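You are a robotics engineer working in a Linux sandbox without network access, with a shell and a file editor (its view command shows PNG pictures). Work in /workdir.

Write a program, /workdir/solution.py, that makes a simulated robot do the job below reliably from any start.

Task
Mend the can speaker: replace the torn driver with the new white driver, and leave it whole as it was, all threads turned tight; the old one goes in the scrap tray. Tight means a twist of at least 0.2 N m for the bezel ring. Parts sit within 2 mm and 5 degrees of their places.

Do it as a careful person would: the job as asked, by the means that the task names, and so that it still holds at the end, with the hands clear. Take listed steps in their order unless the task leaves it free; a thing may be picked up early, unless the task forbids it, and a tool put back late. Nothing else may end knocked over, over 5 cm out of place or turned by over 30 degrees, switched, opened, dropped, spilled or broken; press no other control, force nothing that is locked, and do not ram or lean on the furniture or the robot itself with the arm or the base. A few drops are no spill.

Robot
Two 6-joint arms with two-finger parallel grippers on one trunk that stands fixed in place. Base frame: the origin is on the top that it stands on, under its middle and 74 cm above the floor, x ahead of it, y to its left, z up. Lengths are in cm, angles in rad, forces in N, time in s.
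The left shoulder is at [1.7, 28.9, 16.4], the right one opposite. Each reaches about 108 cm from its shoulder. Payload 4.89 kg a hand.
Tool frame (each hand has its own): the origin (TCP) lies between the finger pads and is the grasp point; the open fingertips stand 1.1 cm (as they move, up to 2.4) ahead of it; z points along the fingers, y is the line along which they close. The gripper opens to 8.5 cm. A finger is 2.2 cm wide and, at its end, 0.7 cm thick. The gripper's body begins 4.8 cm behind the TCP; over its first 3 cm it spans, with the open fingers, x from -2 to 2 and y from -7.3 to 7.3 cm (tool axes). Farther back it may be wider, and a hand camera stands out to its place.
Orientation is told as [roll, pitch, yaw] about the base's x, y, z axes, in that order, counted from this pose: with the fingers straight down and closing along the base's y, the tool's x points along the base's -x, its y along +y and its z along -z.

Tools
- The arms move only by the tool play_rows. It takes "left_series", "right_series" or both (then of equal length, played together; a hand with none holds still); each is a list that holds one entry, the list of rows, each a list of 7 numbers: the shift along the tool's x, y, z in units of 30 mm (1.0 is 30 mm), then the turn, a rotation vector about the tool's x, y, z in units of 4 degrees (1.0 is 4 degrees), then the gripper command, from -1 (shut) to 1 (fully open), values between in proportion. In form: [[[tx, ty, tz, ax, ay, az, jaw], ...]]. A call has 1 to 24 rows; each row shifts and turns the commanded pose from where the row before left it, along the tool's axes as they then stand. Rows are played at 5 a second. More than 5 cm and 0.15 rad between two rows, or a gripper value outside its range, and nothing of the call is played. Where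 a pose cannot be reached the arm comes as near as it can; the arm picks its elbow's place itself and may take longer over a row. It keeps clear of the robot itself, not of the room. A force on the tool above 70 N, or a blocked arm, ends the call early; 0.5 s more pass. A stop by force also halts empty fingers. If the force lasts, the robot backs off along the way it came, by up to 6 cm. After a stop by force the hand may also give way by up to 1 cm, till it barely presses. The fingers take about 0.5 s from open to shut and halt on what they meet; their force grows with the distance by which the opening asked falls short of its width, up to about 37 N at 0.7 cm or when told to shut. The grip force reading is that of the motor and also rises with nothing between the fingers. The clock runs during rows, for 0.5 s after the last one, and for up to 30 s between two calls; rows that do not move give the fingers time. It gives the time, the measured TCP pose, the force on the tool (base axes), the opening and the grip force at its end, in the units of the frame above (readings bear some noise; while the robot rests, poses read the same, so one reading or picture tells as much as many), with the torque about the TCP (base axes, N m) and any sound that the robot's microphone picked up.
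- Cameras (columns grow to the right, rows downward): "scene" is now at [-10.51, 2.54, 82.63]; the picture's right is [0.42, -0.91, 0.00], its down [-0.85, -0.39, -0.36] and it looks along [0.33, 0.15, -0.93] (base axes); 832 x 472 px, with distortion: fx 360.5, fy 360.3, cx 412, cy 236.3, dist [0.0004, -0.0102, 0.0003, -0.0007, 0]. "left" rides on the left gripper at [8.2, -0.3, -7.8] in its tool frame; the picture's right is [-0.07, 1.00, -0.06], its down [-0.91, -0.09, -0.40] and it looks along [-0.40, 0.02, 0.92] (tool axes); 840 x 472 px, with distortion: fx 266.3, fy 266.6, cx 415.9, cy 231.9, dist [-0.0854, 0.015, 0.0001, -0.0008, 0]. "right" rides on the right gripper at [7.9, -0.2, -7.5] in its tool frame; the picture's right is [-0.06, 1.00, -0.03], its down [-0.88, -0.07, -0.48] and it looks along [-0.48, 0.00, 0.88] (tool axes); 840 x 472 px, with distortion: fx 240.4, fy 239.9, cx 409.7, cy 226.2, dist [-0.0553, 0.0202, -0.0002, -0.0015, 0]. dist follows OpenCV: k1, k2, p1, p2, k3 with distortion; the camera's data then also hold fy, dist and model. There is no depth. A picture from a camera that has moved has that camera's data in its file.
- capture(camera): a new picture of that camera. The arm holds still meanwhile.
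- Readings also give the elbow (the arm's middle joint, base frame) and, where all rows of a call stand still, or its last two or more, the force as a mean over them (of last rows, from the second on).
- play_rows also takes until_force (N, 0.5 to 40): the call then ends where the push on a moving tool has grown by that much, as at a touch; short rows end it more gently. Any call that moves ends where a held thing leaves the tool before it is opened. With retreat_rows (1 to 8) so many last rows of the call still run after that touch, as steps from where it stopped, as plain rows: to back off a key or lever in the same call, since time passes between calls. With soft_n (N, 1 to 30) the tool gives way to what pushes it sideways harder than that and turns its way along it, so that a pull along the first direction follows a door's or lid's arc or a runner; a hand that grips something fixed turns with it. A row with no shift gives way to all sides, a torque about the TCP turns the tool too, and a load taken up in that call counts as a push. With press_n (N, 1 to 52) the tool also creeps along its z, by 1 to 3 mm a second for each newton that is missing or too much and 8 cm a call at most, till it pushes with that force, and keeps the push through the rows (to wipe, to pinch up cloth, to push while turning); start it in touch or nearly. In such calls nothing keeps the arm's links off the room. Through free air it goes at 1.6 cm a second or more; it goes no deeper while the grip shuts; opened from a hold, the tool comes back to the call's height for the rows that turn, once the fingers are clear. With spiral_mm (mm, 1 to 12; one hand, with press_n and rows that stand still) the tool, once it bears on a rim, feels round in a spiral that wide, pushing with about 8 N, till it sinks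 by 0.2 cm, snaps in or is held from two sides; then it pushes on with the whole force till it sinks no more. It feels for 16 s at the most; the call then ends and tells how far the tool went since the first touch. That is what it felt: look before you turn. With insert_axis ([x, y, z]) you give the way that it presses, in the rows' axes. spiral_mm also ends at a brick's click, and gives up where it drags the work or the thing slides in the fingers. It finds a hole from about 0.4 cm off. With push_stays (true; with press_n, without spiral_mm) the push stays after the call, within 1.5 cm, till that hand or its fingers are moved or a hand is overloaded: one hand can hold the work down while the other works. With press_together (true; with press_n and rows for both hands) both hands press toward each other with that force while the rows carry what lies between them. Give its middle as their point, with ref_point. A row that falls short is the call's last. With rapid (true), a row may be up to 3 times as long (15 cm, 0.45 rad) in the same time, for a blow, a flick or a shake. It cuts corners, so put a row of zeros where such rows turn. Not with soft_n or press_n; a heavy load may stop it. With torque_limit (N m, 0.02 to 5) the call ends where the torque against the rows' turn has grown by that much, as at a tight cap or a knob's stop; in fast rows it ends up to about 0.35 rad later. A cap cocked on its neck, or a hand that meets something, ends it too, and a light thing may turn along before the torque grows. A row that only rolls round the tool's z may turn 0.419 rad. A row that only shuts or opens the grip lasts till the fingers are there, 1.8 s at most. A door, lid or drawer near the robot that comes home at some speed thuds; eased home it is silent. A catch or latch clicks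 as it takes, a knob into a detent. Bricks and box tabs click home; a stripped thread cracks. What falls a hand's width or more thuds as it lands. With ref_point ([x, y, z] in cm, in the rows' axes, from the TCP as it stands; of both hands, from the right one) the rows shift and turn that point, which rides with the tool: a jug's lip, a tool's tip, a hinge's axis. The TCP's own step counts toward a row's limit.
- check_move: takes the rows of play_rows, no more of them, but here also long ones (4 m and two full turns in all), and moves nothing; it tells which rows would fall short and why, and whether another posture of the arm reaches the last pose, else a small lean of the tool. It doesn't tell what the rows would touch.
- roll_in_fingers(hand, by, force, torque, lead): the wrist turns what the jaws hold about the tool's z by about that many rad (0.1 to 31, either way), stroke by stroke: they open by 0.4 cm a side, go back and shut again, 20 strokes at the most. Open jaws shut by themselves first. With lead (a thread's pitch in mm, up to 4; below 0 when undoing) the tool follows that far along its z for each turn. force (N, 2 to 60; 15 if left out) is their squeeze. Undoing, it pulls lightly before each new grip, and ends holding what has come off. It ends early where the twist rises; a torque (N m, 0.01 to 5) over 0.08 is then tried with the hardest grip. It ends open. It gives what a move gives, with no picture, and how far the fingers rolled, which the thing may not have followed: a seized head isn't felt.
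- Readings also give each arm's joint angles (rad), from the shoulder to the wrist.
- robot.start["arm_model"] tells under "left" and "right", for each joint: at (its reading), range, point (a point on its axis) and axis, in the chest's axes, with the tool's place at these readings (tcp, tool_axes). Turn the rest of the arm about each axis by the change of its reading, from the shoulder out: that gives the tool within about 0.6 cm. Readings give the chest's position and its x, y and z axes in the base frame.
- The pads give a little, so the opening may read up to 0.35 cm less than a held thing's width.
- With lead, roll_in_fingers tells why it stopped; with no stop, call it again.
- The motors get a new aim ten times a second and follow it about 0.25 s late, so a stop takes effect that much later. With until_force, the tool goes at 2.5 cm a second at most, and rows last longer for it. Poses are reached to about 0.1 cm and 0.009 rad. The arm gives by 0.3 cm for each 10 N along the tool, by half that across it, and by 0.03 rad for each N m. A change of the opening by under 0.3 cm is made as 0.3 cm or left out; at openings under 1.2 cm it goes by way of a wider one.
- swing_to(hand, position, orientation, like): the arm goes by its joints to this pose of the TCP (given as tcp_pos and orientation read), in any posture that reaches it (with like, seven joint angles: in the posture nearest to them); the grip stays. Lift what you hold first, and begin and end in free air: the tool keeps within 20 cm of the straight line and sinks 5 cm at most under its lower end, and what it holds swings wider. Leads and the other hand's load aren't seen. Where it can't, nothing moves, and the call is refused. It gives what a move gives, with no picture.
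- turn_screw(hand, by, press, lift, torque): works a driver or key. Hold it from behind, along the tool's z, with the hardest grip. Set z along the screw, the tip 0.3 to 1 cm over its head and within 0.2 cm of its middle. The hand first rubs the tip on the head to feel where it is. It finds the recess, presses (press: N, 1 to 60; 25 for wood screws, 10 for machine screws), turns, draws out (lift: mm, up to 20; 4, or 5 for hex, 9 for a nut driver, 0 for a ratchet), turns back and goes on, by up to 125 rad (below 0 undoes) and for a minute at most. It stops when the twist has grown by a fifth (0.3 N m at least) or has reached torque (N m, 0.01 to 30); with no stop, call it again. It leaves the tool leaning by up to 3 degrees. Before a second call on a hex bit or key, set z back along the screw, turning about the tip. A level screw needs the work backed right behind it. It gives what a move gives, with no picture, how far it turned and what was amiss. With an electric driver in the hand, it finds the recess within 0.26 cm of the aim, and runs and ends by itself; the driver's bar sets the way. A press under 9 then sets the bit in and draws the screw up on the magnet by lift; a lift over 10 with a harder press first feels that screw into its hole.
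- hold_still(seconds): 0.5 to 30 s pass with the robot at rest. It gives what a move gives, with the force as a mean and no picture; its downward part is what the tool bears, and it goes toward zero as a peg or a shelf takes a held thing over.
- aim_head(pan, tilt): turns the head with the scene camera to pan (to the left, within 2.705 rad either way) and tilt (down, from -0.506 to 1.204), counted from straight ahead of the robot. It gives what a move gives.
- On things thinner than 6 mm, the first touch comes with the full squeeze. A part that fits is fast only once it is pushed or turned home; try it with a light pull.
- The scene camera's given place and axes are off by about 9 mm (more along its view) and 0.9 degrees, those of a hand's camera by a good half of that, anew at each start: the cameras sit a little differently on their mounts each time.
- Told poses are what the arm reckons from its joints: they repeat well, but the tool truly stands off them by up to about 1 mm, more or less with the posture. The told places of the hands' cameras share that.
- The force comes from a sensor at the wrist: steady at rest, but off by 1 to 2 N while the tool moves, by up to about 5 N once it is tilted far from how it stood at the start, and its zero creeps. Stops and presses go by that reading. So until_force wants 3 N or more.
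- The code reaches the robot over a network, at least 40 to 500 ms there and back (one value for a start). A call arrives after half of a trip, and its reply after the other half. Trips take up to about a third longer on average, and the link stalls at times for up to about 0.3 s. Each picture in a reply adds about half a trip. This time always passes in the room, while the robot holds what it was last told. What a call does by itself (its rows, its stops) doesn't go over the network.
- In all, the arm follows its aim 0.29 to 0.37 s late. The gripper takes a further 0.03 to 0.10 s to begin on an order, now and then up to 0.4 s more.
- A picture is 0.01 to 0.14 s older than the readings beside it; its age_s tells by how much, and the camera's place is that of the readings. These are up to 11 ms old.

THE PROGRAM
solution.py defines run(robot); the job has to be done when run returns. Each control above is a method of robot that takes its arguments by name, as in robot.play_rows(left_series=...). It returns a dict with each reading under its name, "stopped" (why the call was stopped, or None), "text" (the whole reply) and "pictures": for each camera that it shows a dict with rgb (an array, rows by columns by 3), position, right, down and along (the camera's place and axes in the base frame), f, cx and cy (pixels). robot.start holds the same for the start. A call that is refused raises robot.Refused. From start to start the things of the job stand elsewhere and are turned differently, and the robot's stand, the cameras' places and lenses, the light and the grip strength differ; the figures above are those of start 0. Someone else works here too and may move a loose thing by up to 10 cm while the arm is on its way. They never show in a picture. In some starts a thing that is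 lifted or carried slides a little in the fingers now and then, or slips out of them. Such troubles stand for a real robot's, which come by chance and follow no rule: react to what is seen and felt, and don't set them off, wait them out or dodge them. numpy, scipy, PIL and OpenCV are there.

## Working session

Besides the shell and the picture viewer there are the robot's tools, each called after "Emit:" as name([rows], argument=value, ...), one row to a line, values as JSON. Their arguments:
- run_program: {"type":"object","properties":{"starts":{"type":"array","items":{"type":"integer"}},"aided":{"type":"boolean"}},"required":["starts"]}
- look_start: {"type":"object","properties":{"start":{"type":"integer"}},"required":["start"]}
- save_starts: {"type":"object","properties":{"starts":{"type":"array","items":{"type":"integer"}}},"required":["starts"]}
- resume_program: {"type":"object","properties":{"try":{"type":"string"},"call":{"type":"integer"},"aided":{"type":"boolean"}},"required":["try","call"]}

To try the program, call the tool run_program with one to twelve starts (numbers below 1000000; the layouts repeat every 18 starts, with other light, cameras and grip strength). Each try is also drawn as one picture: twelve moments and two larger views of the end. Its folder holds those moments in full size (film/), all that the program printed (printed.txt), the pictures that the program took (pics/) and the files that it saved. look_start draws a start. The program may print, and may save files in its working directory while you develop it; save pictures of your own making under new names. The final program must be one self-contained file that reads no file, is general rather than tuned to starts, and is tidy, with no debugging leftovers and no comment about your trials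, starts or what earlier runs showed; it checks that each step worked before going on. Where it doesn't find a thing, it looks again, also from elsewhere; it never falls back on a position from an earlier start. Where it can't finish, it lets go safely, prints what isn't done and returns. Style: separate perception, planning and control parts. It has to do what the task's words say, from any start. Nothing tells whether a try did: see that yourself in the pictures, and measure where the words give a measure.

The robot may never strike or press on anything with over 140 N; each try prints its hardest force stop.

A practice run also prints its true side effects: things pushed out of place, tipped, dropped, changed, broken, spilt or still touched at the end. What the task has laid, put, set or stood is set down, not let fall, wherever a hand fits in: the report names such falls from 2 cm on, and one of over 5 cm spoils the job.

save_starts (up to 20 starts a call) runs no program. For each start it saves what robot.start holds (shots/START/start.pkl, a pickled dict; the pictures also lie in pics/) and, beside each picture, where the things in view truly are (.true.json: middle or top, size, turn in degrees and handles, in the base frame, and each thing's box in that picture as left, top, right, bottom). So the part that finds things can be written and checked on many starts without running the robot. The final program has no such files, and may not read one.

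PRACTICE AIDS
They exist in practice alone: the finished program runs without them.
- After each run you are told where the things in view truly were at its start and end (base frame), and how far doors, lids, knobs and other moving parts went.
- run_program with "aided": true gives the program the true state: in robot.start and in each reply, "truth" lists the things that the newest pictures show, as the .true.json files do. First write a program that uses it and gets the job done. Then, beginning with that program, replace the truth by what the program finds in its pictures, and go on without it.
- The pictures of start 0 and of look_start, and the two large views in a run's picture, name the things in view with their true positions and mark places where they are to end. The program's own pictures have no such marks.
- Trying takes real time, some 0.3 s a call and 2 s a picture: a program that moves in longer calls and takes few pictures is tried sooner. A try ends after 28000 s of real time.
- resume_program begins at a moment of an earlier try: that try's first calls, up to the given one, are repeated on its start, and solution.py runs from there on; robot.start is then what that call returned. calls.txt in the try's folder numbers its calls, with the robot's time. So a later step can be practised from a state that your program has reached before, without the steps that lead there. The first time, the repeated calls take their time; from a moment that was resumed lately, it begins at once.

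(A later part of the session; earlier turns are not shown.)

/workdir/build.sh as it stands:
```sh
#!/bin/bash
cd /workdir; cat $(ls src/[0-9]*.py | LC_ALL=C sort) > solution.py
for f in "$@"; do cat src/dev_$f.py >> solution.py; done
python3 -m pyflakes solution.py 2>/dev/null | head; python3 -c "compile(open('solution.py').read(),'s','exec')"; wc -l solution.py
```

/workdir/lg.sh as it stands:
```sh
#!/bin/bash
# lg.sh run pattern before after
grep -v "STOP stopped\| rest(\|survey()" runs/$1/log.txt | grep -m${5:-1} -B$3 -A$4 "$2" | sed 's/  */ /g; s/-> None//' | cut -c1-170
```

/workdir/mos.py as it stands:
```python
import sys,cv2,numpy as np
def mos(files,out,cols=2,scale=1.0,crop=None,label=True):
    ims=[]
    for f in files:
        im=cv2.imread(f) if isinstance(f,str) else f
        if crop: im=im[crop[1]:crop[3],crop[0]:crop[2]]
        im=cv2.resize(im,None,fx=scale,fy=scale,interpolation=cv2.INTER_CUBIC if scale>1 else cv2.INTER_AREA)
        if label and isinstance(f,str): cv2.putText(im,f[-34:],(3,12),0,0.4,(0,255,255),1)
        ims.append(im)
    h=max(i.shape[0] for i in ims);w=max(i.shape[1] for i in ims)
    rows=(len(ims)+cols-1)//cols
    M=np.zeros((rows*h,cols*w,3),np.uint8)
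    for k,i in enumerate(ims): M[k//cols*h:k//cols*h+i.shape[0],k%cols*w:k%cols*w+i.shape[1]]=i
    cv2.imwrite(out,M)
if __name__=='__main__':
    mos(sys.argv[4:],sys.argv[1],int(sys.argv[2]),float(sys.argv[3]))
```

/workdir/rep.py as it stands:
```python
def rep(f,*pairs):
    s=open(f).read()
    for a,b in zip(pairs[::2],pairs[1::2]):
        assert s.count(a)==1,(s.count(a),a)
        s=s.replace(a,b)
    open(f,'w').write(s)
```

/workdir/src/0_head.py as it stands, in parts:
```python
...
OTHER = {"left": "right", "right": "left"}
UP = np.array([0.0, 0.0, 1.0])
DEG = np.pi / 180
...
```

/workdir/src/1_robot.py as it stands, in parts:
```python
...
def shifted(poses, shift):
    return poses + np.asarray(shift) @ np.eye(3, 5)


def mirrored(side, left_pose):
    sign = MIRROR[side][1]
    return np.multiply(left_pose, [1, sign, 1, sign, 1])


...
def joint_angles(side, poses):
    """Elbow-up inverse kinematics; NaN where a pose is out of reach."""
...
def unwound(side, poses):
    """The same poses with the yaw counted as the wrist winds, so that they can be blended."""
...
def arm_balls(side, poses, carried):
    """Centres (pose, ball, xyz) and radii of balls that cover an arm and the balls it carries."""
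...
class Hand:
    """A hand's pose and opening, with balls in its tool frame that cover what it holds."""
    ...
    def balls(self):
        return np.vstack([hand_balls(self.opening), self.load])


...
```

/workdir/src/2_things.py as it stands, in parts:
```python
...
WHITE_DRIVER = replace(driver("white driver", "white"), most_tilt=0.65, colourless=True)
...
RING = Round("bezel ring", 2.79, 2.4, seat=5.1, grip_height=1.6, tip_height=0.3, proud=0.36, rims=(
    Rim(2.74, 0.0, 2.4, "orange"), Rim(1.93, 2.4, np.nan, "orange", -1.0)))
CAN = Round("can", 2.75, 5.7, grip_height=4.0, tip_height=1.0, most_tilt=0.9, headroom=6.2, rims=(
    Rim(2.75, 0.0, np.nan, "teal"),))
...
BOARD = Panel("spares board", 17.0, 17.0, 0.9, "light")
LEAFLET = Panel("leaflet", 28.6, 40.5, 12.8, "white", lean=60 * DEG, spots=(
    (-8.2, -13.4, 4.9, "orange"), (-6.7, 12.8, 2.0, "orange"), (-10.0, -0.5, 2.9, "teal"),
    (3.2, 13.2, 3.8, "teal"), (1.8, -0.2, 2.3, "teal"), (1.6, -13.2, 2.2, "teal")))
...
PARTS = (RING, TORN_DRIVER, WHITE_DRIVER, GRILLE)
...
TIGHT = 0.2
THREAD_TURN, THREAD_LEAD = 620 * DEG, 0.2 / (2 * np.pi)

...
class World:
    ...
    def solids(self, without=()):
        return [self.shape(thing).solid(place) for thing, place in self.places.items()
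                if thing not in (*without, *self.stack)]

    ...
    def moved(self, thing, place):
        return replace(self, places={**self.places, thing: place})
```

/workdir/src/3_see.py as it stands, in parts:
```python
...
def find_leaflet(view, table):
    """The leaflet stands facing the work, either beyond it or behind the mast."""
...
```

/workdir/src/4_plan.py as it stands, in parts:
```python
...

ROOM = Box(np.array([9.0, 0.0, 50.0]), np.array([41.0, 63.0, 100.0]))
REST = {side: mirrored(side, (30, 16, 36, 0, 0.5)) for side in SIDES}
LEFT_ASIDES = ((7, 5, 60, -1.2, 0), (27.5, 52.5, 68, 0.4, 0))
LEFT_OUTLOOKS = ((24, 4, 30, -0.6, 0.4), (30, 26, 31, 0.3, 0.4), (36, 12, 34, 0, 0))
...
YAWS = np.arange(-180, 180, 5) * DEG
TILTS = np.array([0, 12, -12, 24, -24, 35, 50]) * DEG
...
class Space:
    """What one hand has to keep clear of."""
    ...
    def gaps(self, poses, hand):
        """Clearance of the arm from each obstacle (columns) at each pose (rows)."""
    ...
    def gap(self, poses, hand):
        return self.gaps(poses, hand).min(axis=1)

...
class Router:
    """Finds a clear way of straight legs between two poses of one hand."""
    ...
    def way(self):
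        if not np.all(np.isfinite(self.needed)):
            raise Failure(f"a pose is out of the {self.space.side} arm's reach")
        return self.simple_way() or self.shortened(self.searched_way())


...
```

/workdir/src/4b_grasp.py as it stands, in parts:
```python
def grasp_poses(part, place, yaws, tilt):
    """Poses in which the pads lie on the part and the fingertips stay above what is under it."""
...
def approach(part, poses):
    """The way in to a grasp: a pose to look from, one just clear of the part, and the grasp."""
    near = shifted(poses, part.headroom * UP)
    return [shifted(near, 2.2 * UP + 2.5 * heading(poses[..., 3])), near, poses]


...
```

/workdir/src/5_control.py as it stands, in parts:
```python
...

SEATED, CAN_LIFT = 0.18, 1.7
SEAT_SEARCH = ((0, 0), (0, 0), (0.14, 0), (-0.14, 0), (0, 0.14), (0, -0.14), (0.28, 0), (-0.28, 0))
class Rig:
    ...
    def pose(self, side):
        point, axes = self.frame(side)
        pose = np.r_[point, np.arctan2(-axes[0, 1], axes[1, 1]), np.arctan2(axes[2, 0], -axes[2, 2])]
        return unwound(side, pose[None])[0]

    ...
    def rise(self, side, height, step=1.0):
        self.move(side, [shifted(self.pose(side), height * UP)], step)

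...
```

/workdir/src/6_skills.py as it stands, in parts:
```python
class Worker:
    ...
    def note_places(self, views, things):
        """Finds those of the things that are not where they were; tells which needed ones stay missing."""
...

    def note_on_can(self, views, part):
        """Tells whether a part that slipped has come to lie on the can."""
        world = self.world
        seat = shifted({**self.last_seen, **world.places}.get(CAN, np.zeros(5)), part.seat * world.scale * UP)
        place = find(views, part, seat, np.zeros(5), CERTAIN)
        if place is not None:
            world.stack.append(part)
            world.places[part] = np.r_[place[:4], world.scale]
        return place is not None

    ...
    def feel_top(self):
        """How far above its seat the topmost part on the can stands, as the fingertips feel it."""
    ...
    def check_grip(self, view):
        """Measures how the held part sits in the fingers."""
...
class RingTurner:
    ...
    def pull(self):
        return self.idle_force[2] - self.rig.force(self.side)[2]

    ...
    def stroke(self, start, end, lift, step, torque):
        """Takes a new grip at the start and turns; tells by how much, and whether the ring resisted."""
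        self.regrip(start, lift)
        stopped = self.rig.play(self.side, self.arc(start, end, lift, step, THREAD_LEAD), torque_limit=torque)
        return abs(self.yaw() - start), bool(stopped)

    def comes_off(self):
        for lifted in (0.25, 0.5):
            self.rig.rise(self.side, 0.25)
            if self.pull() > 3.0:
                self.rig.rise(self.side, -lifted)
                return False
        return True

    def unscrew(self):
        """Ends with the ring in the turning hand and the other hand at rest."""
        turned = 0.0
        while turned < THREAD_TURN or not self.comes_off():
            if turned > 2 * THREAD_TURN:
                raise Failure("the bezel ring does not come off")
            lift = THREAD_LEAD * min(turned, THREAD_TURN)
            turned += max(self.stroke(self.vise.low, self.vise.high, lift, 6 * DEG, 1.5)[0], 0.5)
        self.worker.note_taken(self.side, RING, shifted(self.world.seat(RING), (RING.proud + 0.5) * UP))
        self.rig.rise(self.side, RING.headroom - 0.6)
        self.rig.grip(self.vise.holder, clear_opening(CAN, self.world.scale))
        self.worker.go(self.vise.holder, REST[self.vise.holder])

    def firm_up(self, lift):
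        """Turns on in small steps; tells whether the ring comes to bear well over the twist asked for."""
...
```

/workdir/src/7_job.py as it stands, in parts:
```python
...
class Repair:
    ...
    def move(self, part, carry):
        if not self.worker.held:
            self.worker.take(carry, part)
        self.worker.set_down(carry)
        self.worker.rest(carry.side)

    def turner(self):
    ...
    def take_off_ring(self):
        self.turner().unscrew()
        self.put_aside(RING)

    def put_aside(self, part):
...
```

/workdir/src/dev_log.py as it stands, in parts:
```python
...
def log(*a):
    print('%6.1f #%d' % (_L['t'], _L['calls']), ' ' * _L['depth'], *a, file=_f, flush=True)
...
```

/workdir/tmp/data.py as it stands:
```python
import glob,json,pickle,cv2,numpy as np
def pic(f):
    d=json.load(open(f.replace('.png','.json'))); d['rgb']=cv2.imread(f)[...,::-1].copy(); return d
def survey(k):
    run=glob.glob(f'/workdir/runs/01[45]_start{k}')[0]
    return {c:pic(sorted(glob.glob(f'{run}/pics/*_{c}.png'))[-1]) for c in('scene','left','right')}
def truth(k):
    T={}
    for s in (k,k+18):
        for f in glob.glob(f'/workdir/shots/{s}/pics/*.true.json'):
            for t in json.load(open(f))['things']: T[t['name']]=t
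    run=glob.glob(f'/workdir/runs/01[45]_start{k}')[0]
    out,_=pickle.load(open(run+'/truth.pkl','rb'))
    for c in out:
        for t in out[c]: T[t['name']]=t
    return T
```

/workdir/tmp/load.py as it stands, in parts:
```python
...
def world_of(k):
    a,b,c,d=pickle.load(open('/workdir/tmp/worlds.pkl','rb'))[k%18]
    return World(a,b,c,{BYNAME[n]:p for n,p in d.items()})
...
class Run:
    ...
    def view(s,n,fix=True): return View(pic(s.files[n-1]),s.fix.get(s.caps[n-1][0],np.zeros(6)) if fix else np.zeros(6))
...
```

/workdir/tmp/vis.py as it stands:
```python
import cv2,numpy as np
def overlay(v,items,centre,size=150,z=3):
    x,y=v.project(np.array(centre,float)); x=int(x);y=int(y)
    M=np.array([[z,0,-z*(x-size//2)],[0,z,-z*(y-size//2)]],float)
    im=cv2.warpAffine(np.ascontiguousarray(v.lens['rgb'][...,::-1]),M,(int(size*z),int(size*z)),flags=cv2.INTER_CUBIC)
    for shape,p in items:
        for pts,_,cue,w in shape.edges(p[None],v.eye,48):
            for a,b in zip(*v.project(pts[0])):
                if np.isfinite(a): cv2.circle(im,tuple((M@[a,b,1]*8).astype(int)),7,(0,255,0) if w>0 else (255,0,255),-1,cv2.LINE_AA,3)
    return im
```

```bash
cd /workdir && sed -n '81,83p' runs/034_start109/calls.txt | cut -c1-300; ls runs/034_start109/film | head -20; cat > tmp/t4.py <<'EOF'
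exec(open('/workdir/tmp/load.py').read())
w=world_of(1); r=Run('034_start109'); print(w.places[LEAFLET]); 
for n,c in enumerate(r.caps[:25]):
    if c[0]=='scene': print(find_leaflet(r.view(n+1),w.table), c[1].get('leaflet'))
w=w.moved(CAN,np.array([15,-8,w.table,0,w.scale]))
sp=Space('right',w.table,w.solids(),Hand(np.array([15.72,-7.67,2.07,.43,1.1]),5.3),[])
h=Hand(REST['right'],6.7); way=Router(sp,h,np.array([14.64,-8.17,10.47,.44,-.35])).way(); print(np.array(way))
P=np.linspace(way[-2],way[-1],6); print([t.name for t in w.places]); print(sp.gaps(P,h))
c,rad=arm_balls('right',P[-1:],h.balls()); print(c[0][[15,19,28,29,33]])
EOF
python3 tmp/t4.py
```

```text
81 152.1 s play_rows
82 153.1 s play_rows
83 155.4 s play_rows
00_0s.png
01_23s.png
02_61s.png
03_80s.png
04_127s.png
05_162s.png
06_233s.png
07_295s.png
08_369s.png
09_456s.png
10_626s.png
11_696s.png
[-21.2    4.35  -0.4    2.88   1.05]
[-18.8    4.05  -0.4    2.88   1.01] None
[-18.8    4.05  -0.4    2.88   1.01] {'name': 'leaflet', 'centre': [-21.6, 4.9, 12.6], 'size': [41.2, 18.9, 26.1], 'yaw': 75.0, 'tilt': 0, 'foot_top_z': [-0.4, 25.6]}
[[ 30.   -16.    36.     0.     0.5 ]
 [ 15.43  -9.37  13.73   0.64  -0.26]
 [ 14.64  -8.17  10.47   0.44  -0.35]]
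['leaflet', 'scrap tray', 'spares board', 'can', 'white driver']
[[ 16.65  20.17   6.94   5.07  14.24  13.29   9.04   5.39   9.87  36.61   1.79   3.46   7.01   7.51 100.  ]
 [ 16.67  19.56   7.06   4.42  14.57  12.65   8.6    5.01   9.54  36.14   2.33   3.61   6.98   7.36 100.  ]
 [ 16.72  18.97   7.19   3.8   14.46  12.03   8.2    4.71   9.23  35.57   3.01   3.76   6.96   7.01 100.  ]
 [ 16.79  18.39   7.35   3.2   13.47  11.42   7.85   4.26   8.9   34.88   3.83   3.88   6.93   6.64 100.  ]
 [ 16.89  17.82   7.52   2.65  12.49  10.83   7.55   3.61   8.5   34.09   4.8    4.02   6.9    6.34 100.  ]
 [ 17.02  17.28   7.71   2.17  11.52  10.25   7.01   3.     8.09  33.2    5.92   4.12   6.88   6.12 100.  ]]
[[ -0.57 -50.58  57.54]
 [  1.34 -49.15  55.46]
 [ 13.06 -27.45  31.77]
 [ 15.51 -27.13  30.38]
 [  1.66 -21.84  29.82]]
```

View /workdir/runs/034_start109/film.png

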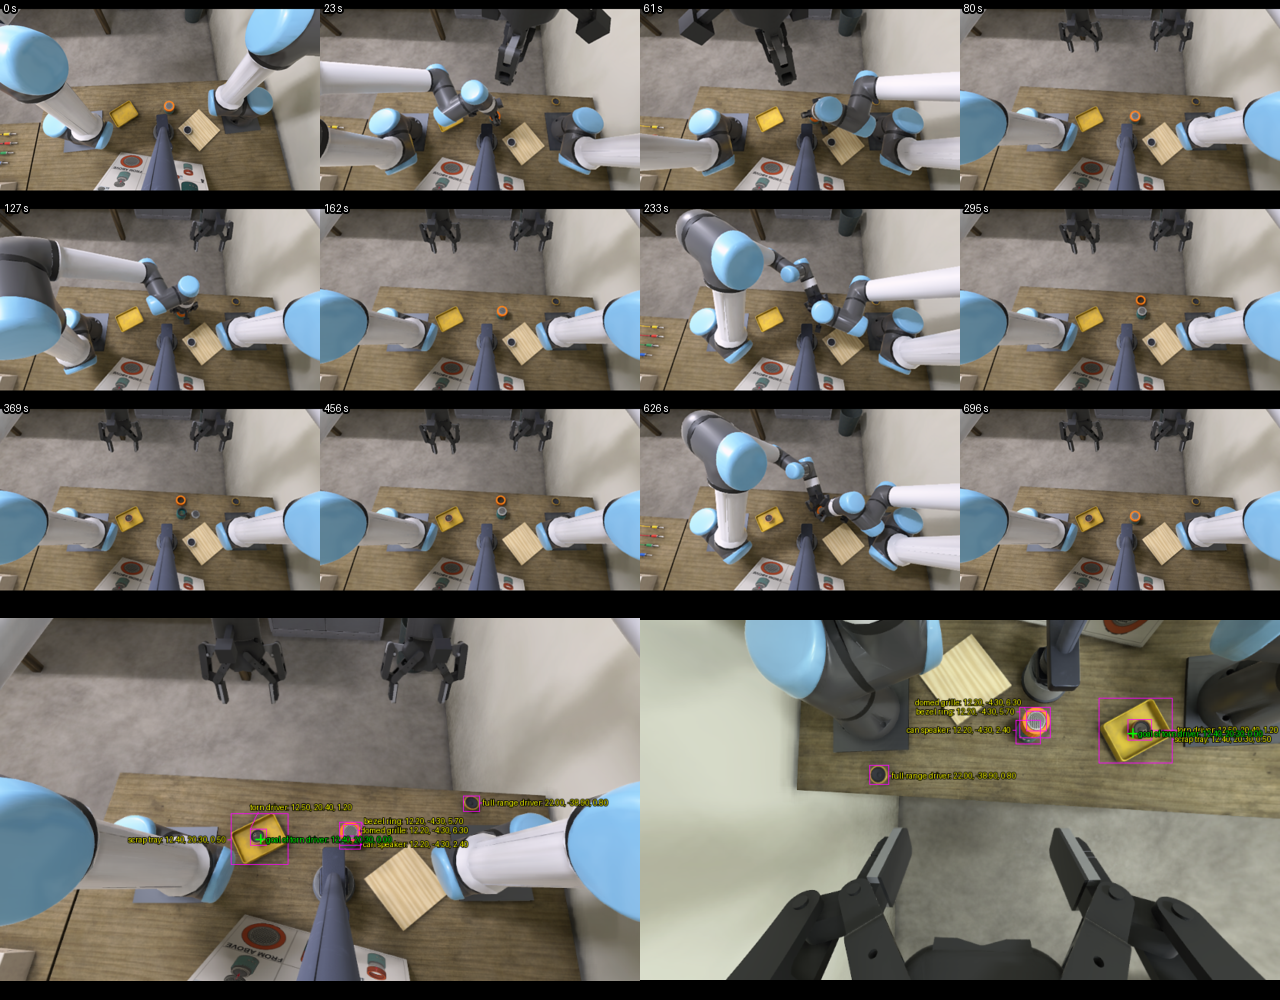

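```bash
cd /workdir && sed -i 's/np.array(\[41.0, 63.0, 100.0\])/np.array([41.0, 56.0, 100.0])/' src/4_plan.py && cat > tmp/t4.py <<'EOF'
exec(open('/workdir/tmp/load.py').read())
w=world_of(14); w=w.moved(CAN,np.array([17,2,w.table,0,w.scale])); w=replace(w,stack=[]); p=w.places[WHITE_DRIVER]
rng=np.random.default_rng(0)
P=np.round(rng.uniform([15,30,55,-3,-1.4],[48,54,95,3,1.4],(40000,5)),1)
sp=Space('left',0,[],Hand(REST['right']),[]); h=Hand(p)
J=joint_angles('left',P); P=P[(J[:,0]<-0.9)&(J[:,1]>-0.3)]
P=P[sp.gap(P,h)>1.05]; P=unwound('left',P); print(len(P))
P=np.array([q for q in P if sp.gap(np.linspace(REST['left'],q,12),h).min()>1.02]); print(len(P))
res=[]
for idle in P[:60]:
    s2=Space('left',w.table-.6,w.solids(without=(BOARD,WHITE_DRIVER)),Hand(mirrored('right',idle)),[])
    res.append([np.min([s2.gap(Q,Hand(p,5.9)) for Q in approach(WHITE_DRIVER,grasp_poses(WHITE_DRIVER,p,YAWS[::2],t))],axis=0).max() for t in TILTS[[1,3,5]]])
res=np.array(res)
for i in np.argsort(-res.sum(1))[:8]: print(P[i],res[i],joint_angles('left',P[[i]])[0])
EOF
python3 tmp/t4.py
```

```text
59
46
[29.2 42.6 71.6 -0.4 -0.5] [2.49 3.19 3.53] [-1.83 -0.29  0.41 -0.2   1.18 -2.29]
[23.3 49.  73.8  0.7 -0.2] [2.35 3.19 3.53] [-1.52 -0.27  0.42  0.29  1.43 -0.81]
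[29.6 38.5 72.4  2.3  0.6] [2.2  3.19 3.53] [-1.43 -0.2   0.41 -0.21  1.12  0.78]
[43.2 45.9 87.7 -0.1 -1.1] [1.7  2.7  3.53] [-1.29 -0.24  0.53  0.63  0.5  -1.18]
[26.  38.3 70.5  1.9  0.5] [1.58 2.7  3.53] [-1.27 -0.19  0.47 -0.14  1.29  0.57]
[41.7 42.9 84.5 -0.2 -1. ] [1.37 2.7  3.53] [-1.25 -0.23  0.48  0.43  0.58 -1.35]
[22.5 45.6 70.8  1.7  0.1] [1.37 2.7  3.53] [-1.24 -0.22  0.48  0.17  1.53  0.45]
[28.8 45.2 73.9  2.8  0.3] [1.37 2.69 3.53] [-1.24 -0.15  0.32  0.17  1.27  1.56]
```

```bash
cd /workdir && cat > tmp/t4.py <<'EOF'
exec(open('/workdir/tmp/load.py').read())
sp=Space('left',0,[],Hand(REST['right']),[]); h=Hand(REST['left'])
for q in ((24,42,70,1.8,.3),(25,41,69.5,1.8,.4),(26,39,70,1.9,.5),(26,39,69.5,1.7,.5),(26,40,69,1.8,.45)):
    P=np.linspace(REST['left'],q,30); G=sp.gaps(P,h); J=joint_angles('left',P); print(q,G.min(0)[5:],J[-1],np.abs(np.diff(J,axis=0)).max())
EOF
python3 tmp/t4.py; grep -a "truth white" runs/034_start107/log.txt | head -2; grep -a -h "pull()" runs/034_*/log.txt runs/025_*/log.txt| awk '{printf "%s ", $NF}'
```

```text
(24, 42, 70, 1.8, 0.3) [  1.86  16.3    6.42   1.82 100.  ] [-1.25 -0.21  0.49  0.02  1.42  0.53] 0.10640834638714153
(25, 41, 69.5, 1.8, 0.4) [  0.46  16.3    6.42   2.23 100.  ] [-1.25 -0.21  0.53 -0.02  1.37  0.52] 0.0982613329057076
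(26, 39, 70, 1.9, 0.5) [  0.51  16.3    6.42   2.59 100.  ] [-1.29 -0.21  0.52 -0.11  1.29  0.55] 0.10233317440365519
(26, 39, 69.5, 1.7, 0.5) [ -0.06  16.3    6.42   2.47 100.  ] [-1.15 -0.18  0.53 -0.08  1.32  0.49] 0.09564475781607018
(26, 40, 69, 1.8, 0.45) [  0.3   16.3    6.42   2.94 100.  ] [-1.2  -0.22  0.58 -0.01  1.32  0.55] 0.08816982174439969
 242.7 #127       truth white driver [18.9, 13.6, 0.7] yaw 76.0 tilt 0
 330.7 #185       truth white driver [26.5, 4.6, 10.4] yaw 76.0 tilt 1
6.50 3.60 1.20 2.20 1.10 0.40 -3.70 0.80 0.00 7.70 3.40 -1.60 -1.50 4.90 4.50 4.90 0.00 0.20 0.30 0.20 3.90 3.70 4.60 1.20 0.70 0.40 0.40 0.80 0.60 5.00 2.30 7.30 3.00 8.50 0.00 0.20 0.70 0.50 
```

```bash
cd /workdir && python3 - <<'EOF'
from rep import rep
rep('src/4_plan.py', '(27.5, 52.5, 68, 0.4, 0)', '(24, 42, 70, 1.8, 0.3)')
rep('src/2_things.py', '620 * DEG', '640 * DEG')
rep('src/6_skills.py', '''        for lifted in (0.25, 0.5):
            self.rig.rise(self.side, 0.25)
            if self.pull() > 3.0:
                self.rig.rise(self.side, -lifted)
                return False
        return True
''', '''        """Pulls at the ring; it ends lifted if it follows, and else where it was."""
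        start = self.rig.pose(self.side)
        for lift in np.linspace(0, RING_PULL, 6)[1:]:
            self.rig.move(self.side, [shifted(start, lift * UP)])
            if self.pull() > 6.0:
                self.rig.move(self.side, [start])
                return False
        return True
''', '(RING.proud + 0.5) * UP', '(RING.proud + RING_PULL) * UP', 'RING.headroom - 0.6', 'RING.headroom - RING_PULL',
'''    def note_on_can(self''', '''    def glance(self, side):
        """Updates the places of the loose parts that one resting hand sees."""
        before = dict(self.world.places)
        self.note_places([self.view(side)], [part for part in PARTS if part in before])
        self.world.places = {**before, **self.world.places}

    def note_on_can(self''')
rep('src/5_control.py', 'SEATED, CAN_LIFT = 0.18, 1.7', 'SEATED, CAN_LIFT, RING_PULL = 0.18, 1.7, 1.5')
rep('src/7_job.py', '''        self.turner().unscrew()
''', '''        self.turner().unscrew()
        self.worker.glance(OTHER[self.worker.held.side])
''')
EOF
grep -n "def rows_through" -A12 src/5_control.py | head -3
```

```text
59:    def rows_through(self, side, poses, start=None):
60-        """One row for each pose, counted from the start pose or else from where the hand is."""
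61-        point, axes = self.frame(side) if start is None else (start[:3], tool_axes(start))
```

```bash
cd /workdir && python3 - <<'EOF'
from rep import rep
rep('src/6_skills.py', '[part for part in PARTS if part in before])', '[part for part in PARTS if part in before.keys() - self.world.stack])')
EOF
./build.sh log; cat > tmp/tw.py <<'EOF'
import sys,glob,re
for d in sorted(glob.glob('/workdir/runs/%s_*'%sys.argv[1])):
    L=open(d+'/log.txt').read().split('\n'); out=[]; feel=[]; last=None; inf=False
    for l in L:
        if 'firm_up(' in l: out.append('|')
        m=re.search(r'#(\d+) +twist\(\) -> (\S+)',l)
        if m and m[1]!=last: out.append('%d'%round(100*float(m[2]))); last=m[1]
        if 'feel_top()' in l: inf=True
        m=re.search(r'#\d+ +-> (-?\d\.\d\d) *$',l)
        if m and inf: feel.append(m[1]); inf=False
    print(d[-12:].split('start')[1],' '.join(out),' feel',*feel,'| seats',sum('check_grip(' in l for l in L),'strokes',sum(' stroke(' in l for l in L),'short',sum('SHORT' in l for l in L), *{l.split('SOUND')[1][:60] for l in L if 'SOUND' in l})
EOF
python3 tmp/tw.py 034
```

```text
1726 solution.py
104 | 18 22 26 30 30 27 12 37 32 76  feel -0.01 0.03 0.47 0.02 | seats 3 strokes 18 short 0
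105 | 19 7 3 15 37 51 56  feel -0.16 -0.13 0.16 -0.16 | seats 3 strokes 16 short 0
106   feel | seats 0 strokes 7 short 0
107 | 17 28 33 21 33 34 35 54 65  feel -0.13 -0.10 0.32 -0.11 | seats 3 strokes 19 short 0
108 | 24 30 31 37 36 35 36 69  feel -0.10 -0.04 0.42 -0.04 | seats 4 strokes 20 short 0
109 | 30 28 36 39 40 41 44 69  feel -0.01 0.02 0.34 0.01 | seats 3 strokes 16 short 0
110 | 27 30 34 33 47 79  feel -0.08 -0.01 0.38 -0.03 | seats 3 strokes 22 short 0
111 | 35 27 38 25 33 32 69  feel -0.15 -0.14 0.20 -0.17 | seats 3 strokes 14 short 0
```

Emit:
run_program(starts=[112,113,114,115,116,117,118,119,120,121,122,123], aided=true)

```text
start 112: the program ran to its end; ended at 669 s after 385 calls; force stops 0; side effects: none; picture: runs/035_start112/film.png
truly, at the start (base frame, cm): can speaker middle [10.4, 9.7, 2.4], turned 50.0 degrees; white driver middle [13.6, -22.5, 1.7], turned -104.0 degrees; domed grille middle [10.4, 9.7, 6.4], turned 50.0 degrees; bezel ring middle [10.4, 9.7, 5.8], turned 98.0 degrees; scrap top [3.9, 21.9, -0.1], turned 42.0 degrees
truly, at the end (base frame, cm): can speaker middle [10.4, 9.7, 2.4], turned 50.0 degrees; domed grille middle [10.5, 9.7, 6.4], turned 51.0 degrees; bezel ring middle [10.4, 9.7, 5.8], turned 174.0 degrees; torn driver middle [3.9, 21.8, 1.2], turned 55.0 degrees; scrap top [3.9, 21.9, -0.1], turned 42.0 degrees; spares board middle [10.2, -19.0, -0.1], turned 83.0 degrees; full-range driver middle [22.1, -40.0, 0.8], turned 115.0 degrees; scrap tray middle [3.9, 21.9, 0.4], turned 42.0 degrees
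The speaker is mended.

start 113: the program ran to its end; ended at 737 s after 373 calls; force stops 0; side effects: none; picture: runs/035_start113/film.png
truly, at the start (base frame, cm): can speaker middle [13.1, 2.5, 3.2], turned 61.0 degrees; white driver middle [16.7, -10.3, 1.4], turned 156.0 degrees; domed grille middle [13.1, 2.5, 7.7], turned 61.0 degrees; bezel ring middle [13.1, 2.5, 7.0], turned 61.0 degrees; scrap top [7.2, 22.5, 0.3], turned 118.0 degrees
truly, at the end (base frame, cm): 
The speaker is mended.

start 114: the program ran to its end; ended at 927 s after 461 calls; force stops 0; side effects: none; picture: runs/035_start114/film.png
truly, at the start (base frame, cm): can speaker middle [10.3, 5.4, 2.3], turned 35.0 degrees; white driver middle [3.5, -18.9, 1.5], turned -48.0 degrees; domed grille middle [10.3, 5.4, 6.3], turned 35.0 degrees; bezel ring middle [10.3, 5.4, 5.7], turned 35.0 degrees; scrap top [14.5, 19.3, -0.2], turned 79.0 degrees
truly, at the end (base frame, cm): can speaker middle [10.3, 5.3, 2.3], turned 36.0 degrees; domed grille middle [10.2, 5.3, 6.3], turned 35.0 degrees; bezel ring middle [10.3, 5.3, 5.7], turned -163.0 degrees; torn driver middle [14.1, 17.1, 1.1], turned 36.0 degrees; scrap top [14.5, 19.3, -0.2], turned 79.0 degrees; scrap tray middle [14.5, 19.3, 0.3], turned 79.0 degrees; spares board middle [12.2, -17.5, -0.2], turned 88.0 degrees
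Trouble: the white driver does not go into its seat
The speaker is mended.

start 115: the program ran to its end; ended at 681 s after 338 calls; force stops 0; side effects: none; picture: runs/035_start115/film.png
truly, at the start (base frame, cm): can speaker middle [21.1, 5.4, 2.3], turned -62.0 degrees; white driver middle [13.2, 22.9, 1.5], turned -119.0 degrees; domed grille middle [21.1, 5.4, 6.7], turned -62.0 degrees; bezel ring middle [21.1, 5.4, 6.0], turned -62.0 degrees; scrap top [14.5, -9.6, -0.4], turned -129.0 degrees; leaflet middle [42.4, 14.1, 12.2], turned -105.0 degrees; spares board middle [17.6, 26.1, -0.3], turned -82.0 degrees
truly, at the end (base frame, cm): can speaker middle [21.2, 5.2, 2.3], turned -61.0 degrees; domed grille middle [21.2, 5.2, 6.7], turned -61.0 degrees; bezel ring middle [21.2, 5.2, 6.0], turned 44.0 degrees; torn driver middle [14.5, -9.4, 1.0], turned -61.0 degrees; scrap top [14.5, -9.6, -0.4], turned -129.0 degrees; leaflet middle [42.4, 14.1, 12.2], turned -105.0 degrees; spares board middle [17.6, 26.1, -0.3], turned -82.0 degrees; scrap tray middle [14.5, -9.6, 0.2], turned -129.0 degrees
The speaker is mended.

start 116: the program ran to its end; ended at 652 s after 408 calls; force stops 0; side effects: none; picture: runs/035_start116/film.png
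truly, at the start (base frame, cm): can speaker middle [9.5, 8.7, 2.4], turned -100.0 degrees; white driver middle [14.4, -2.5, 0.9], turned 32.0 degrees; domed grille middle [9.5, 8.7, 6.4], turned -100.0 degrees; bezel ring middle [9.5, 8.7, 5.8], turned -34.0 degrees; scrap top [12.2, -17.4, 0.0], turned -78.0 degrees; leaflet middle [40.1, 5.6, 12.5], turned -98.0 degrees
truly, at the end (base frame, cm): can speaker middle [20.9, 3.9, 2.4], turned -100.0 degrees; white driver middle [20.9, 3.8, 4.7], turned 32.0 degrees; domed grille middle [11.8, 0.8, 0.2], turned -44.0 degrees; bezel ring middle [13.2, -2.0, 1.5], turned 36.0 degrees; torn driver middle [11.8, -15.3, 1.2], turned -101.0 degrees; scrap top [12.2, -17.4, 0.0], turned -78.0 degrees; leaflet middle [40.1, 5.6, 12.5], turned -98.0 degrees; spares board middle [18.3, 21.3, 0.0], turned -57.0 degrees; scrap tray middle [12.2, -17.4, 0.5], turned -78.0 degrees
Trouble: the right hand was held up (stopped in row 3 (right hand): the held thing left the tool; the commanded pose is now the measured one)
Trouble: the left hand did not get hold of the bezel ring
Trouble: the bezel ring does not go into its seat
Trouble: the left hand was held up (the bezel ring found no firm stand)
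Not done: the speaker is not closed tight; the speaker is not back at its place

start 117: the program ran to its end; ended at 785 s after 429 calls; force stops 0; side effects: none; picture: runs/035_start117/film.png
truly, at the start (base frame, cm): can speaker middle [9.7, -7.3, 2.1], turned -137.0 degrees; white driver middle [15.0, -2.8, 0.6], turned -172.0 degrees; domed grille middle [9.7, -7.3, 6.0], turned -137.0 degrees; bezel ring middle [9.7, -7.3, 5.4], turned -137.0 degrees; scrap top [10.3, -21.7, -0.3], turned -81.0 degrees; leaflet middle [37.1, 4.8, 12.6], turned -95.0 degrees
truly, at the end (base frame, cm): can speaker middle [9.6, -7.2, 2.1], turned -132.0 degrees; domed grille middle [9.7, -7.2, 6.0], turned -133.0 degrees; bezel ring middle [9.6, -7.2, 5.4], turned -68.0 degrees; torn driver middle [10.2, -21.6, 1.0], turned -131.0 degrees; scrap top [10.3, -21.7, -0.3], turned -81.0 degrees; leaflet middle [37.4, 4.8, 12.6], turned -95.0 degrees; spares board middle [13.2, 23.1, -0.2], turned -66.0 degrees; scrap tray middle [10.3, -21.7, 0.3], turned -81.0 degrees
Trouble: the left hand was held up (stopped in row 19 (left hand): the force on the tool changed by as much as was asked; the commanded pose now lies on the row's line, as far along as the tool got)
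Trouble: there is no room for both hands at the can
The speaker is mended.

start 118: the program ran to its end; ended at 596 s after 345 calls; force stops 0; side effects: none; picture: runs/035_start118/film.png
truly, at the start (base frame, cm): can speaker middle [19.1, 3.4, 2.4], turned 121.0 degrees; white driver middle [17.8, -11.3, 0.8], turned 12.0 degrees; domed grille middle [19.1, 3.4, 6.4], turned 121.0 degrees; bezel ring middle [19.1, 3.4, 5.8], turned 121.0 degrees; scrap top [9.0, 17.3, -0.1], turned 116.0 degrees
truly, at the end (base frame, cm): can speaker middle [19.1, 3.5, 2.4], turned 120.0 degrees; domed grille middle [19.1, 3.5, 6.4], turned 120.0 degrees; bezel ring middle [19.1, 3.5, 5.8], turned -144.0 degrees; torn driver middle [8.8, 17.5, 1.2], turned 124.0 degrees; scrap top [9.0, 17.3, -0.1], turned 116.0 degrees; spares board middle [11.3, -23.1, 0.0], turned 69.0 degrees; scrap tray middle [9.0, 17.3, 0.5], turned 116.0 degrees
Trouble: the left hand did not get hold of the white driver
The speaker is mended.

start 119: the program ran to its end; ended at 687 s after 379 calls; force stops 0; side effects: none; picture: runs/035_start119/film.png
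truly, at the start (base frame, cm): can speaker middle [17.0, -12.8, 2.9], turned -110.0 degrees; white driver middle [13.1, -0.7, 1.1], turned 0.0 degrees; domed grille middle [17.0, -12.8, 7.4], turned -110.0 degrees; bezel ring middle [17.0, -12.8, 6.9], turned 44.0 degrees; scrap top [10.1, -28.1, 0.1], turned -90.0 degrees; leaflet middle [39.0, -12.1, 12.7], turned -99.0 degrees
truly, at the end (base frame, cm): can speaker middle [17.0, -12.9, 2.9], turned -112.0 degrees; domed grille middle [17.1, -12.9, 7.4], turned -113.0 degrees; bezel ring middle [17.0, -12.9, 6.8], turned 160.0 degrees; torn driver middle [9.7, -25.9, 1.5], turned -109.0 degrees; scrap top [10.1, -28.1, 0.1], turned -90.0 degrees; leaflet middle [39.0, -12.1, 12.7], turned -99.0 degrees; spares board middle [18.0, 19.8, 0.1], turned -81.0 degrees; scrap tray middle [10.1, -28.1, 0.6], turned -90.0 degrees
The speaker is mended.

start 120: the program ran to its end; ended at 112 s after 61 calls; force stops 0; side effects: none; picture: runs/035_start120/film.png
truly, at the start (base frame, cm): can speaker middle [13.9, 3.3, 2.1], turned -15.0 degrees; white driver middle [13.9, 15.5, 1.5], turned 144.0 degrees; domed grille middle [13.9, 3.3, 6.1], turned -15.0 degrees; bezel ring middle [13.9, 3.3, 5.5], turned -15.0 degrees; scrap top [9.4, -17.8, -0.3], turned -97.0 degrees; leaflet middle [33.5, -1.3, 11.6], turned -89.0 degrees
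truly, at the end (base frame, cm): can speaker middle [13.9, 3.3, 2.1], turned -15.0 degrees; white driver middle [13.9, 15.5, 1.5], turned 144.0 degrees; domed grille middle [13.9, 3.3, 6.1], turned -15.0 degrees; bezel ring middle [13.9, 3.3, 5.5], turned -15.0 degrees; scrap top [9.4, -17.8, -0.3], turned -97.0 degrees; leaflet middle [33.5, -1.3, 11.6], turned -89.0 degrees; scrap tray middle [9.4, -17.8, 0.2], turned -97.0 degrees; spares board middle [5.7, 20.5, -0.3], turned -87.0 degrees
Trouble: there is no room for both hands at the can
Trouble: there is no room for both hands at the can
Trouble: there is no room for both hands at the can
Trouble: there is no room for both hands at the can
Not done: the torn driver is not in the tray; the white driver is not in the can; the speaker is not closed tight

start 121: the program ran to its end; ended at 701 s after 394 calls; force stops 0; side effects: none; picture: runs/035_start121/film.png
truly, at the start (base frame, cm): can speaker middle [2.9, 11.5, 3.0], turned 112.0 degrees; white driver middle [1.3, -20.4, 2.1], turned 155.0 degrees; domed grille middle [2.9, 11.5, 7.4], turned 112.0 degrees; bezel ring middle [2.9, 11.5, 6.8], turned -125.0 degrees; scrap top [13.5, 28.1, 0.2], turned 93.0 degrees
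truly, at the end (base frame, cm): can speaker middle [3.0, 11.4, 3.0], turned 112.0 degrees; domed grille middle [2.9, 11.3, 7.4], turned 111.0 degrees; bezel ring middle [3.0, 11.4, 6.8], turned -106.0 degrees; torn driver middle [13.4, 26.6, 1.6], turned 112.0 degrees; scrap top [13.5, 28.1, 0.2], turned 93.0 degrees; spares board middle [10.0, -17.0, 0.3], turned 83.0 degrees; full-range driver middle [26.5, -37.8, 1.3], turned 67.0 degrees; scrap tray middle [13.5, 28.1, 0.8], turned 93.0 degrees
The speaker is mended.

start 122: the program ran to its end; ended at 296 s after 130 calls; force stops 0; side effects: none; picture: runs/035_start122/film.png
truly, at the start (base frame, cm): can speaker middle [10.4, 1.4, 3.0], turned 98.0 degrees; white driver middle [4.7, -25.7, 2.1], turned -9.0 degrees; domed grille middle [10.4, 1.4, 7.4], turned 98.0 degrees; bezel ring middle [10.4, 1.4, 6.8], turned 98.0 degrees; scrap top [6.6, 15.4, 0.2], turned 101.0 degrees
truly, at the end (base frame, cm): can speaker middle [17.0, 3.8, 3.0], turned 97.0 degrees; white driver middle [4.7, -25.7, 2.1], turned -9.0 degrees; domed grille middle [17.0, 3.9, 7.4], turned 98.0 degrees; bezel ring middle [17.0, 3.8, 6.8], turned 97.0 degrees; scrap top [6.6, 15.4, 0.2], turned 101.0 degrees; spares board middle [12.0, -25.6, 0.3], turned 98.0 degrees; scrap tray middle [6.6, 15.4, 0.8], turned 101.0 degrees
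Trouble: there is no clear way for the right hand
Trouble: there is no clear way for the right hand
Trouble: there is no clear way for the right hand
Trouble: there is no clear way for the right hand
Not done: the torn driver is not in the tray; the white driver is not in the can; the speaker is not closed tight; the speaker is not back at its place

start 123: the program ran to its end; ended at 723 s after 386 calls; force stops 0; side effects: none; picture: runs/035_start123/film.png
truly, at the start (base frame, cm): can speaker middle [8.6, -12.6, 2.1], turned -146.0 degrees; white driver middle [15.1, -0.5, 0.5], turned 114.0 degrees; domed grille middle [8.6, -12.6, 6.0], turned -146.0 degrees; bezel ring middle [8.6, -12.6, 5.5], turned 23.0 degrees; scrap top [14.3, -27.6, -0.4], turned -51.0 degrees; leaflet middle [36.4, -3.8, 11.8], turned -96.0 degrees
truly, at the end (base frame, cm): can speaker middle [8.7, -12.5, 2.1], turned -149.0 degrees; domed grille middle [8.6, -12.5, 6.0], turned -151.0 degrees; bezel ring middle [8.7, -12.5, 5.4], turned 53.0 degrees; torn driver middle [13.4, -26.8, 0.9], turned -143.0 degrees; scrap top [14.3, -27.6, -0.4], turned -51.0 degrees; leaflet middle [36.4, -3.8, 11.8], turned -96.0 degrees; scrap tray middle [14.3, -27.6, 0.2], turned -51.0 degrees; spares board middle [9.8, 21.8, -0.3], turned -69.0 degrees
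The speaker is mended.
```

```bash
cd /workdir; python3 tmp/tw.py 035; ./lg.sh 035_start114 "fit(white" 0 200 | grep -a "look\|lower\|truth\|FAIL\|shut_on\|seat(" | head -44 | cut -c1-140
```

```text
112 | 25 29 0 -1 -4 -5 0 -3 44 83  feel -0.07 -0.05 0.27 -0.06 | seats 3 strokes 15 short 0
113 | 24 25 27 31 36 38 37 36 66  feel -0.07 -0.04 0.31 -0.07 | seats 3 strokes 15 short 0
114 | 21 24 29 30 31 31 38 74  feel -0.03 -0.02 0.33 -0.02 | seats 11 strokes 16 short 0
115 | 2 33 36 35 38 30 62  feel -0.06 -0.04 0.32 -0.05 | seats 3 strokes 15 short 0
116   feel -0.23 0.10 | seats 11 strokes 10 short 0
117 | 16 18 20 30 24 18 35 35 63  feel -0.04 -0.01 0.44 -0.01 | seats 3 strokes 22 short 0
118 | 2 -6 0 -6 -6 -5 0 36 59  feel -0.05 -0.00 0.30 -0.02 | seats 3 strokes 15 short 0
119 | 24 31 33 35 40 38 37 44  feel -0.15 -0.12 0.24 -0.15 | seats 3 strokes 15 short 0
120   feel | seats 0 strokes 0 short 0
121 | 8 26 30 32 29 36 24 45 46 72  feel -0.14 -0.09 0.33 -0.13 | seats 3 strokes 17 short 0
122   feel | seats 0 strokes 0 short 0
123 | 27 36 0 38 48 67  feel -0.18 -0.13 0.17 -0.15 | seats 4 strokes 17 short 0
 396.1 #186 look white driver pic 38 moved [0.64 0.13 0. ] err [ 0.24 -0.07 -0.86] score 0.85
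 404.1 #190 shut_on(left white driver)  w 4.40 [ 3.76 -18.98 3.54 -0. -0. ] [0. 0.1 0. ]
 406.0 #191 seat(Carry(left* t0 0>0 [16.99 4.12 3.3 ]))
 411.2 #193 truth white driver [19.1, 4.2, 11.0] yaw -48.0 tilt 0
 411.2 #193 look white driver pic 39 moved [-0.29 -0. 1.03] err [-0.01 -0.01 0.14] score 0.97
 411.2 #193 look can pic 39 moved [-0.03 -0.01 0. ] err [ 0.06 0.01 -0.06] score 0.88
 418.8 #196 lower([17.28 4.11 6.48 0. -0. ]) -> 0.89 
 422.1 #199 truth white driver [19.5, 4.1, 10.1] yaw -47.0 tilt 0
 422.1 #199 look white driver pic 40 moved [ 0.03 0.02 -0.03] err [0.01 0.04 0.16] score 0.97
 422.1 #199 look white driver pic 40 moved [0.01 0.02 0. ] err [-0.01 0.04 0.2 ] score 0.97
 422.1 #199 look can pic 40 moved [0.01 0.02 0. ] err [ 0.07 0.02 -0.06] score 0.92
 429.6 #202 lower([17.28 4.11 6.48 0. -0. ]) -> 0.87 
 432.7 #205 look white driver pic 41 moved [ 0.02 0.01 -0.03] err [-0.04 0.06 0.09] score 0.98
 432.7 #205 look white driver pic 41 moved [-0. 0.01 0. ] err [-0.06 0.06 0.13] score 0.98
 432.7 #205 look can pic 41 moved [0.02 0.01 0. ] err [ 0.09 0.04 -0.06] score 0.93
 440.3 #208 lower([17.45 4.11 6.48 0. -0. ]) -> 0.90 
 443.4 #211 look white driver pic 42 moved [-0. 0.01 -0.01] err [-0.05 0.08 0.18] score 0.97
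 443.4 #211 look white driver pic 42 moved [-0.01 0.01 0. ] err [-0.05 0.08 0.19] score 0.97
 443.4 #211 look can pic 42 moved [-0. 0. 0.] err [-0.01 0.04 -0.06] score 0.92
 454.5 #217 lower([17.17 4.1 6.48 0. -0. ]) -> 0.89 
 457.5 #220 truth white driver [19.6, 4.1, 10.1] yaw -48.0 tilt 0
 457.5 #220 look white driver pic 43 moved [-0.03 0. 0.05] err [-0.07 0.06 0.15] score 0.97
 457.5 #220 look white driver pic 43 moved [0.01 0. 0. ] err [-0.03 0.05 0.1 ] score 0.97
 457.5 #220 look can pic 43 moved [-0.02 -0. 0. ] err [-0.03 0.04 -0.06] score 0.93
 468.6 #226 lower([17.28 4.23 6.48 0. -0. ]) -> 0.90 
 471.9 #229 look white driver pic 44 moved [-0.02 -0.01 -0.01] err [-0.06 0.06 0.19] score 0.97
 471.9 #229 look white driver pic 44 moved [-0.02 -0.01 0. ] err [-0.07 0.06 0.2 ] score 0.97
 471.9 #229 look can pic 44 moved [ 0.01 -0.01 0. ] err [-0.01 0.02 -0.06] score 0.92
 483.1 #235 lower([17.32 3.95 6.48 0. -0. ]) -> 0.89 
 486.1 #238 look white driver pic 45 moved [0. 0.03 0. ] err [-0.02 0.02 0.11] score 0.97
 486.1 #238 look white driver pic 45 moved [0. 0.03 0. ] err [-0.02 0.02 0.11] score 0.97
 486.1 #238 look can pic 45 moved [0.01 0.01 0. ] err [-0.01 0.04 -0.06] score 0.90
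 497.3 #244 lower([17.58 4.08 6.48 0. -0. ]) -> 0.88 
 500.4 #247 look white driver pic 46 moved [-0.04 -0.04 0.01] err [-0.07 0.04 0.12] score 0.97
 500.4 #247 look white driver pic 46 moved [-0.03 -0.04 0. ] err [-0.06 0.04 0.11] score 0.97
 500.4 #247 look can pic 46 moved [-0. -0.01 0. ] err [-0.01 0.02 -0.06] score 0.90
 509.1 #251 lower([17.03 4.11 6.48 0. -0. ]) -> 0.89 
 510.8 #252 FAIL seat(Carry(left* t0 0>0 [16.99 4.12 3.3 ])) the white driver does not go into its seat
 527.2 #258 lower([23.32 11.99 2.51 0. -0. ]) -> 0.19 
 536.0 #264 truth white driver [23.1, 12.0, 0.7] yaw -48.0 tilt 0
 541.5 #268 look white driver pic 49 moved [ 0.08 -0. 0. ] err [ 0.05 0.04 -0.06] score 0.98
 548.5 #271 shut_on(left white driver)  w 4.44 [23.13 12.03 3.49 -0.09 -0. ] [ 0.2 0.2 -0.4]
 550.3 #272 seat(Carry(left t0 -5>-5 [16.99 4.12 3.3 ]))
 553.8 #274 truth white driver [19.4, 3.9, 10.2] yaw -48.0 tilt 0
```

```bash
cd /workdir && ./lg.sh 035_start116 "FAIL" 14 400 | grep -a "look\|lower\|truth\|FAIL\|shut_on\|seat(\|found\|note_on_can\|fit(" | head -40 | cut -c1-140
```

```text
 418.5 #237 look grille pic 43 moved [0.03 0.02 0. ] err [-0.01 0.02 0.11] score 0.83
 426.0 #242 shut_on(right grille)  w 4.63 [19.08 16. 2.89 -0. 0. ] [-0.7 0. 1.2]
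 427.5 #243 seat(Carry(right t0 0>0 [20.87 3.88 5.85]))
 429.8 #245 truth domed grille [23.4, 3.9, 11.6] yaw -101.0 tilt 0
 429.8 #245 look grille pic 44 moved [-0.14 -0.02 -0.22] err [-0.12 0.01 0.29] score 0.63
 429.8 #245 look grille pic 44 moved [-0.24 -0.03 0. ] err [-0.22 -0.01 0.51] score 0.58
 429.8 #245 look can pic 44 moved [0.05 0.01 0. ] err [ 0.02 -0.01 0.11] score 0.91
 435.1 #248 lower([21.15 3.91 8.13 0. 0. ]) -> 0.63 
 436.5 #249 FAIL seat(Carry(right t0 0>0 [20.87 3.88 5.85])) the right hand was held up (stopped in row 3 (right hand): the held thing left 
 441.5 #253 truth domed grille [21.2, 2.6, 6.5] yaw -100.0 tilt 8
 441.5 #254 found grille pic 45 None err 
 445.6 #256 found grille pic 47 None err 
 449.7 #259 found grille pic 48 None err 
 453.4 #262 found grille pic 49 None err 
 456.7 #265 found grille pic 50 None err 
 460.2 #268 found grille pic 51 None err 
 463.9 #271 found grille pic 52 None err 
 466.1 #272 note_on_can([. .] grille)
 466.1 #272 fit(grille)
 470.2 #275 look grille pic 53 moved [ 0.02 0.28 -0.16] err [0.04 0.07 0.3 ] score 0.74
 476.0 #278 shut_on(left grille)  w 4.72 [21.25 2.71 8.11 0. 0. ] [-0.4 -0.5 4.3]
 477.5 #279 seat(Carry(left t0 0>0 [20.92 3.89 5.85]))
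 478.7 #281 truth domed grille [23.4, 3.9, 12.3] yaw -101.0 tilt 8
 478.7 #281 look grille pic 54 moved [ 1.04 0.22 -0.77] err [ 1.1 0.2 -0.56] score 0.59
 478.7 #281 look can pic 54 moved [-0.05 -0.07 0. ] err [-0.04 -0.08 0.11] score 0.89
 485.1 #284 lower([19.83 3.64 9.04 0. 0. ]) -> -0.52 
 495.6 #292 truth domed grille [19.7, 3.5, 6.5] yaw -98.0 tilt 9
 495.6 #292 look can pic 55 moved [-0.85 -0.31 0. ] err [-0.88 -0.39 0.11] score 0.41
 509.1 #301 truth domed grille [19.3, 3.3, 6.5] yaw -98.0 tilt 10
 509.1 #302 fit(bezel ring)
 513.8 #305 truth bezel ring [21.9, -4.1, 0.8] yaw 54.0 tilt 0
 513.8 #305 look bezel ring pic 58 moved [-0.51 -0.03 0. ] err [0.58 0.06 0.11] score 0.99
 522.3 #311 FAIL shut_on(left bezel ring) the left hand did not get hold of the bezel ring
 528.3 #315 truth bezel ring [14.2, -5.1, 0.8] yaw 55.0 tilt 0
 528.3 #316 found bezel ring pic 59 [14.18 -5.04 -0.29 0. 0.99] err [-0.02 0.06 0.11]
 528.3 #316 fit(bezel ring)
 533.8 #319 look bezel ring pic 61 moved [-0.02 -0.07 0. ] err [-0.04 -0.01 0.11] score 0.99
 542.3 #325 shut_on(left bezel ring)  w 5.47 [14.13 -5.11 2.23 0.61 -0. ] [-0.5 -0.6 0.6]
 543.8 #326 seat(Carry(left t0 35>35 [20.02 3.51 4.76]))
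 547.4 #328 truth bezel ring [22.1, 5.0, 11.4] yaw 55.0 tilt 0
```

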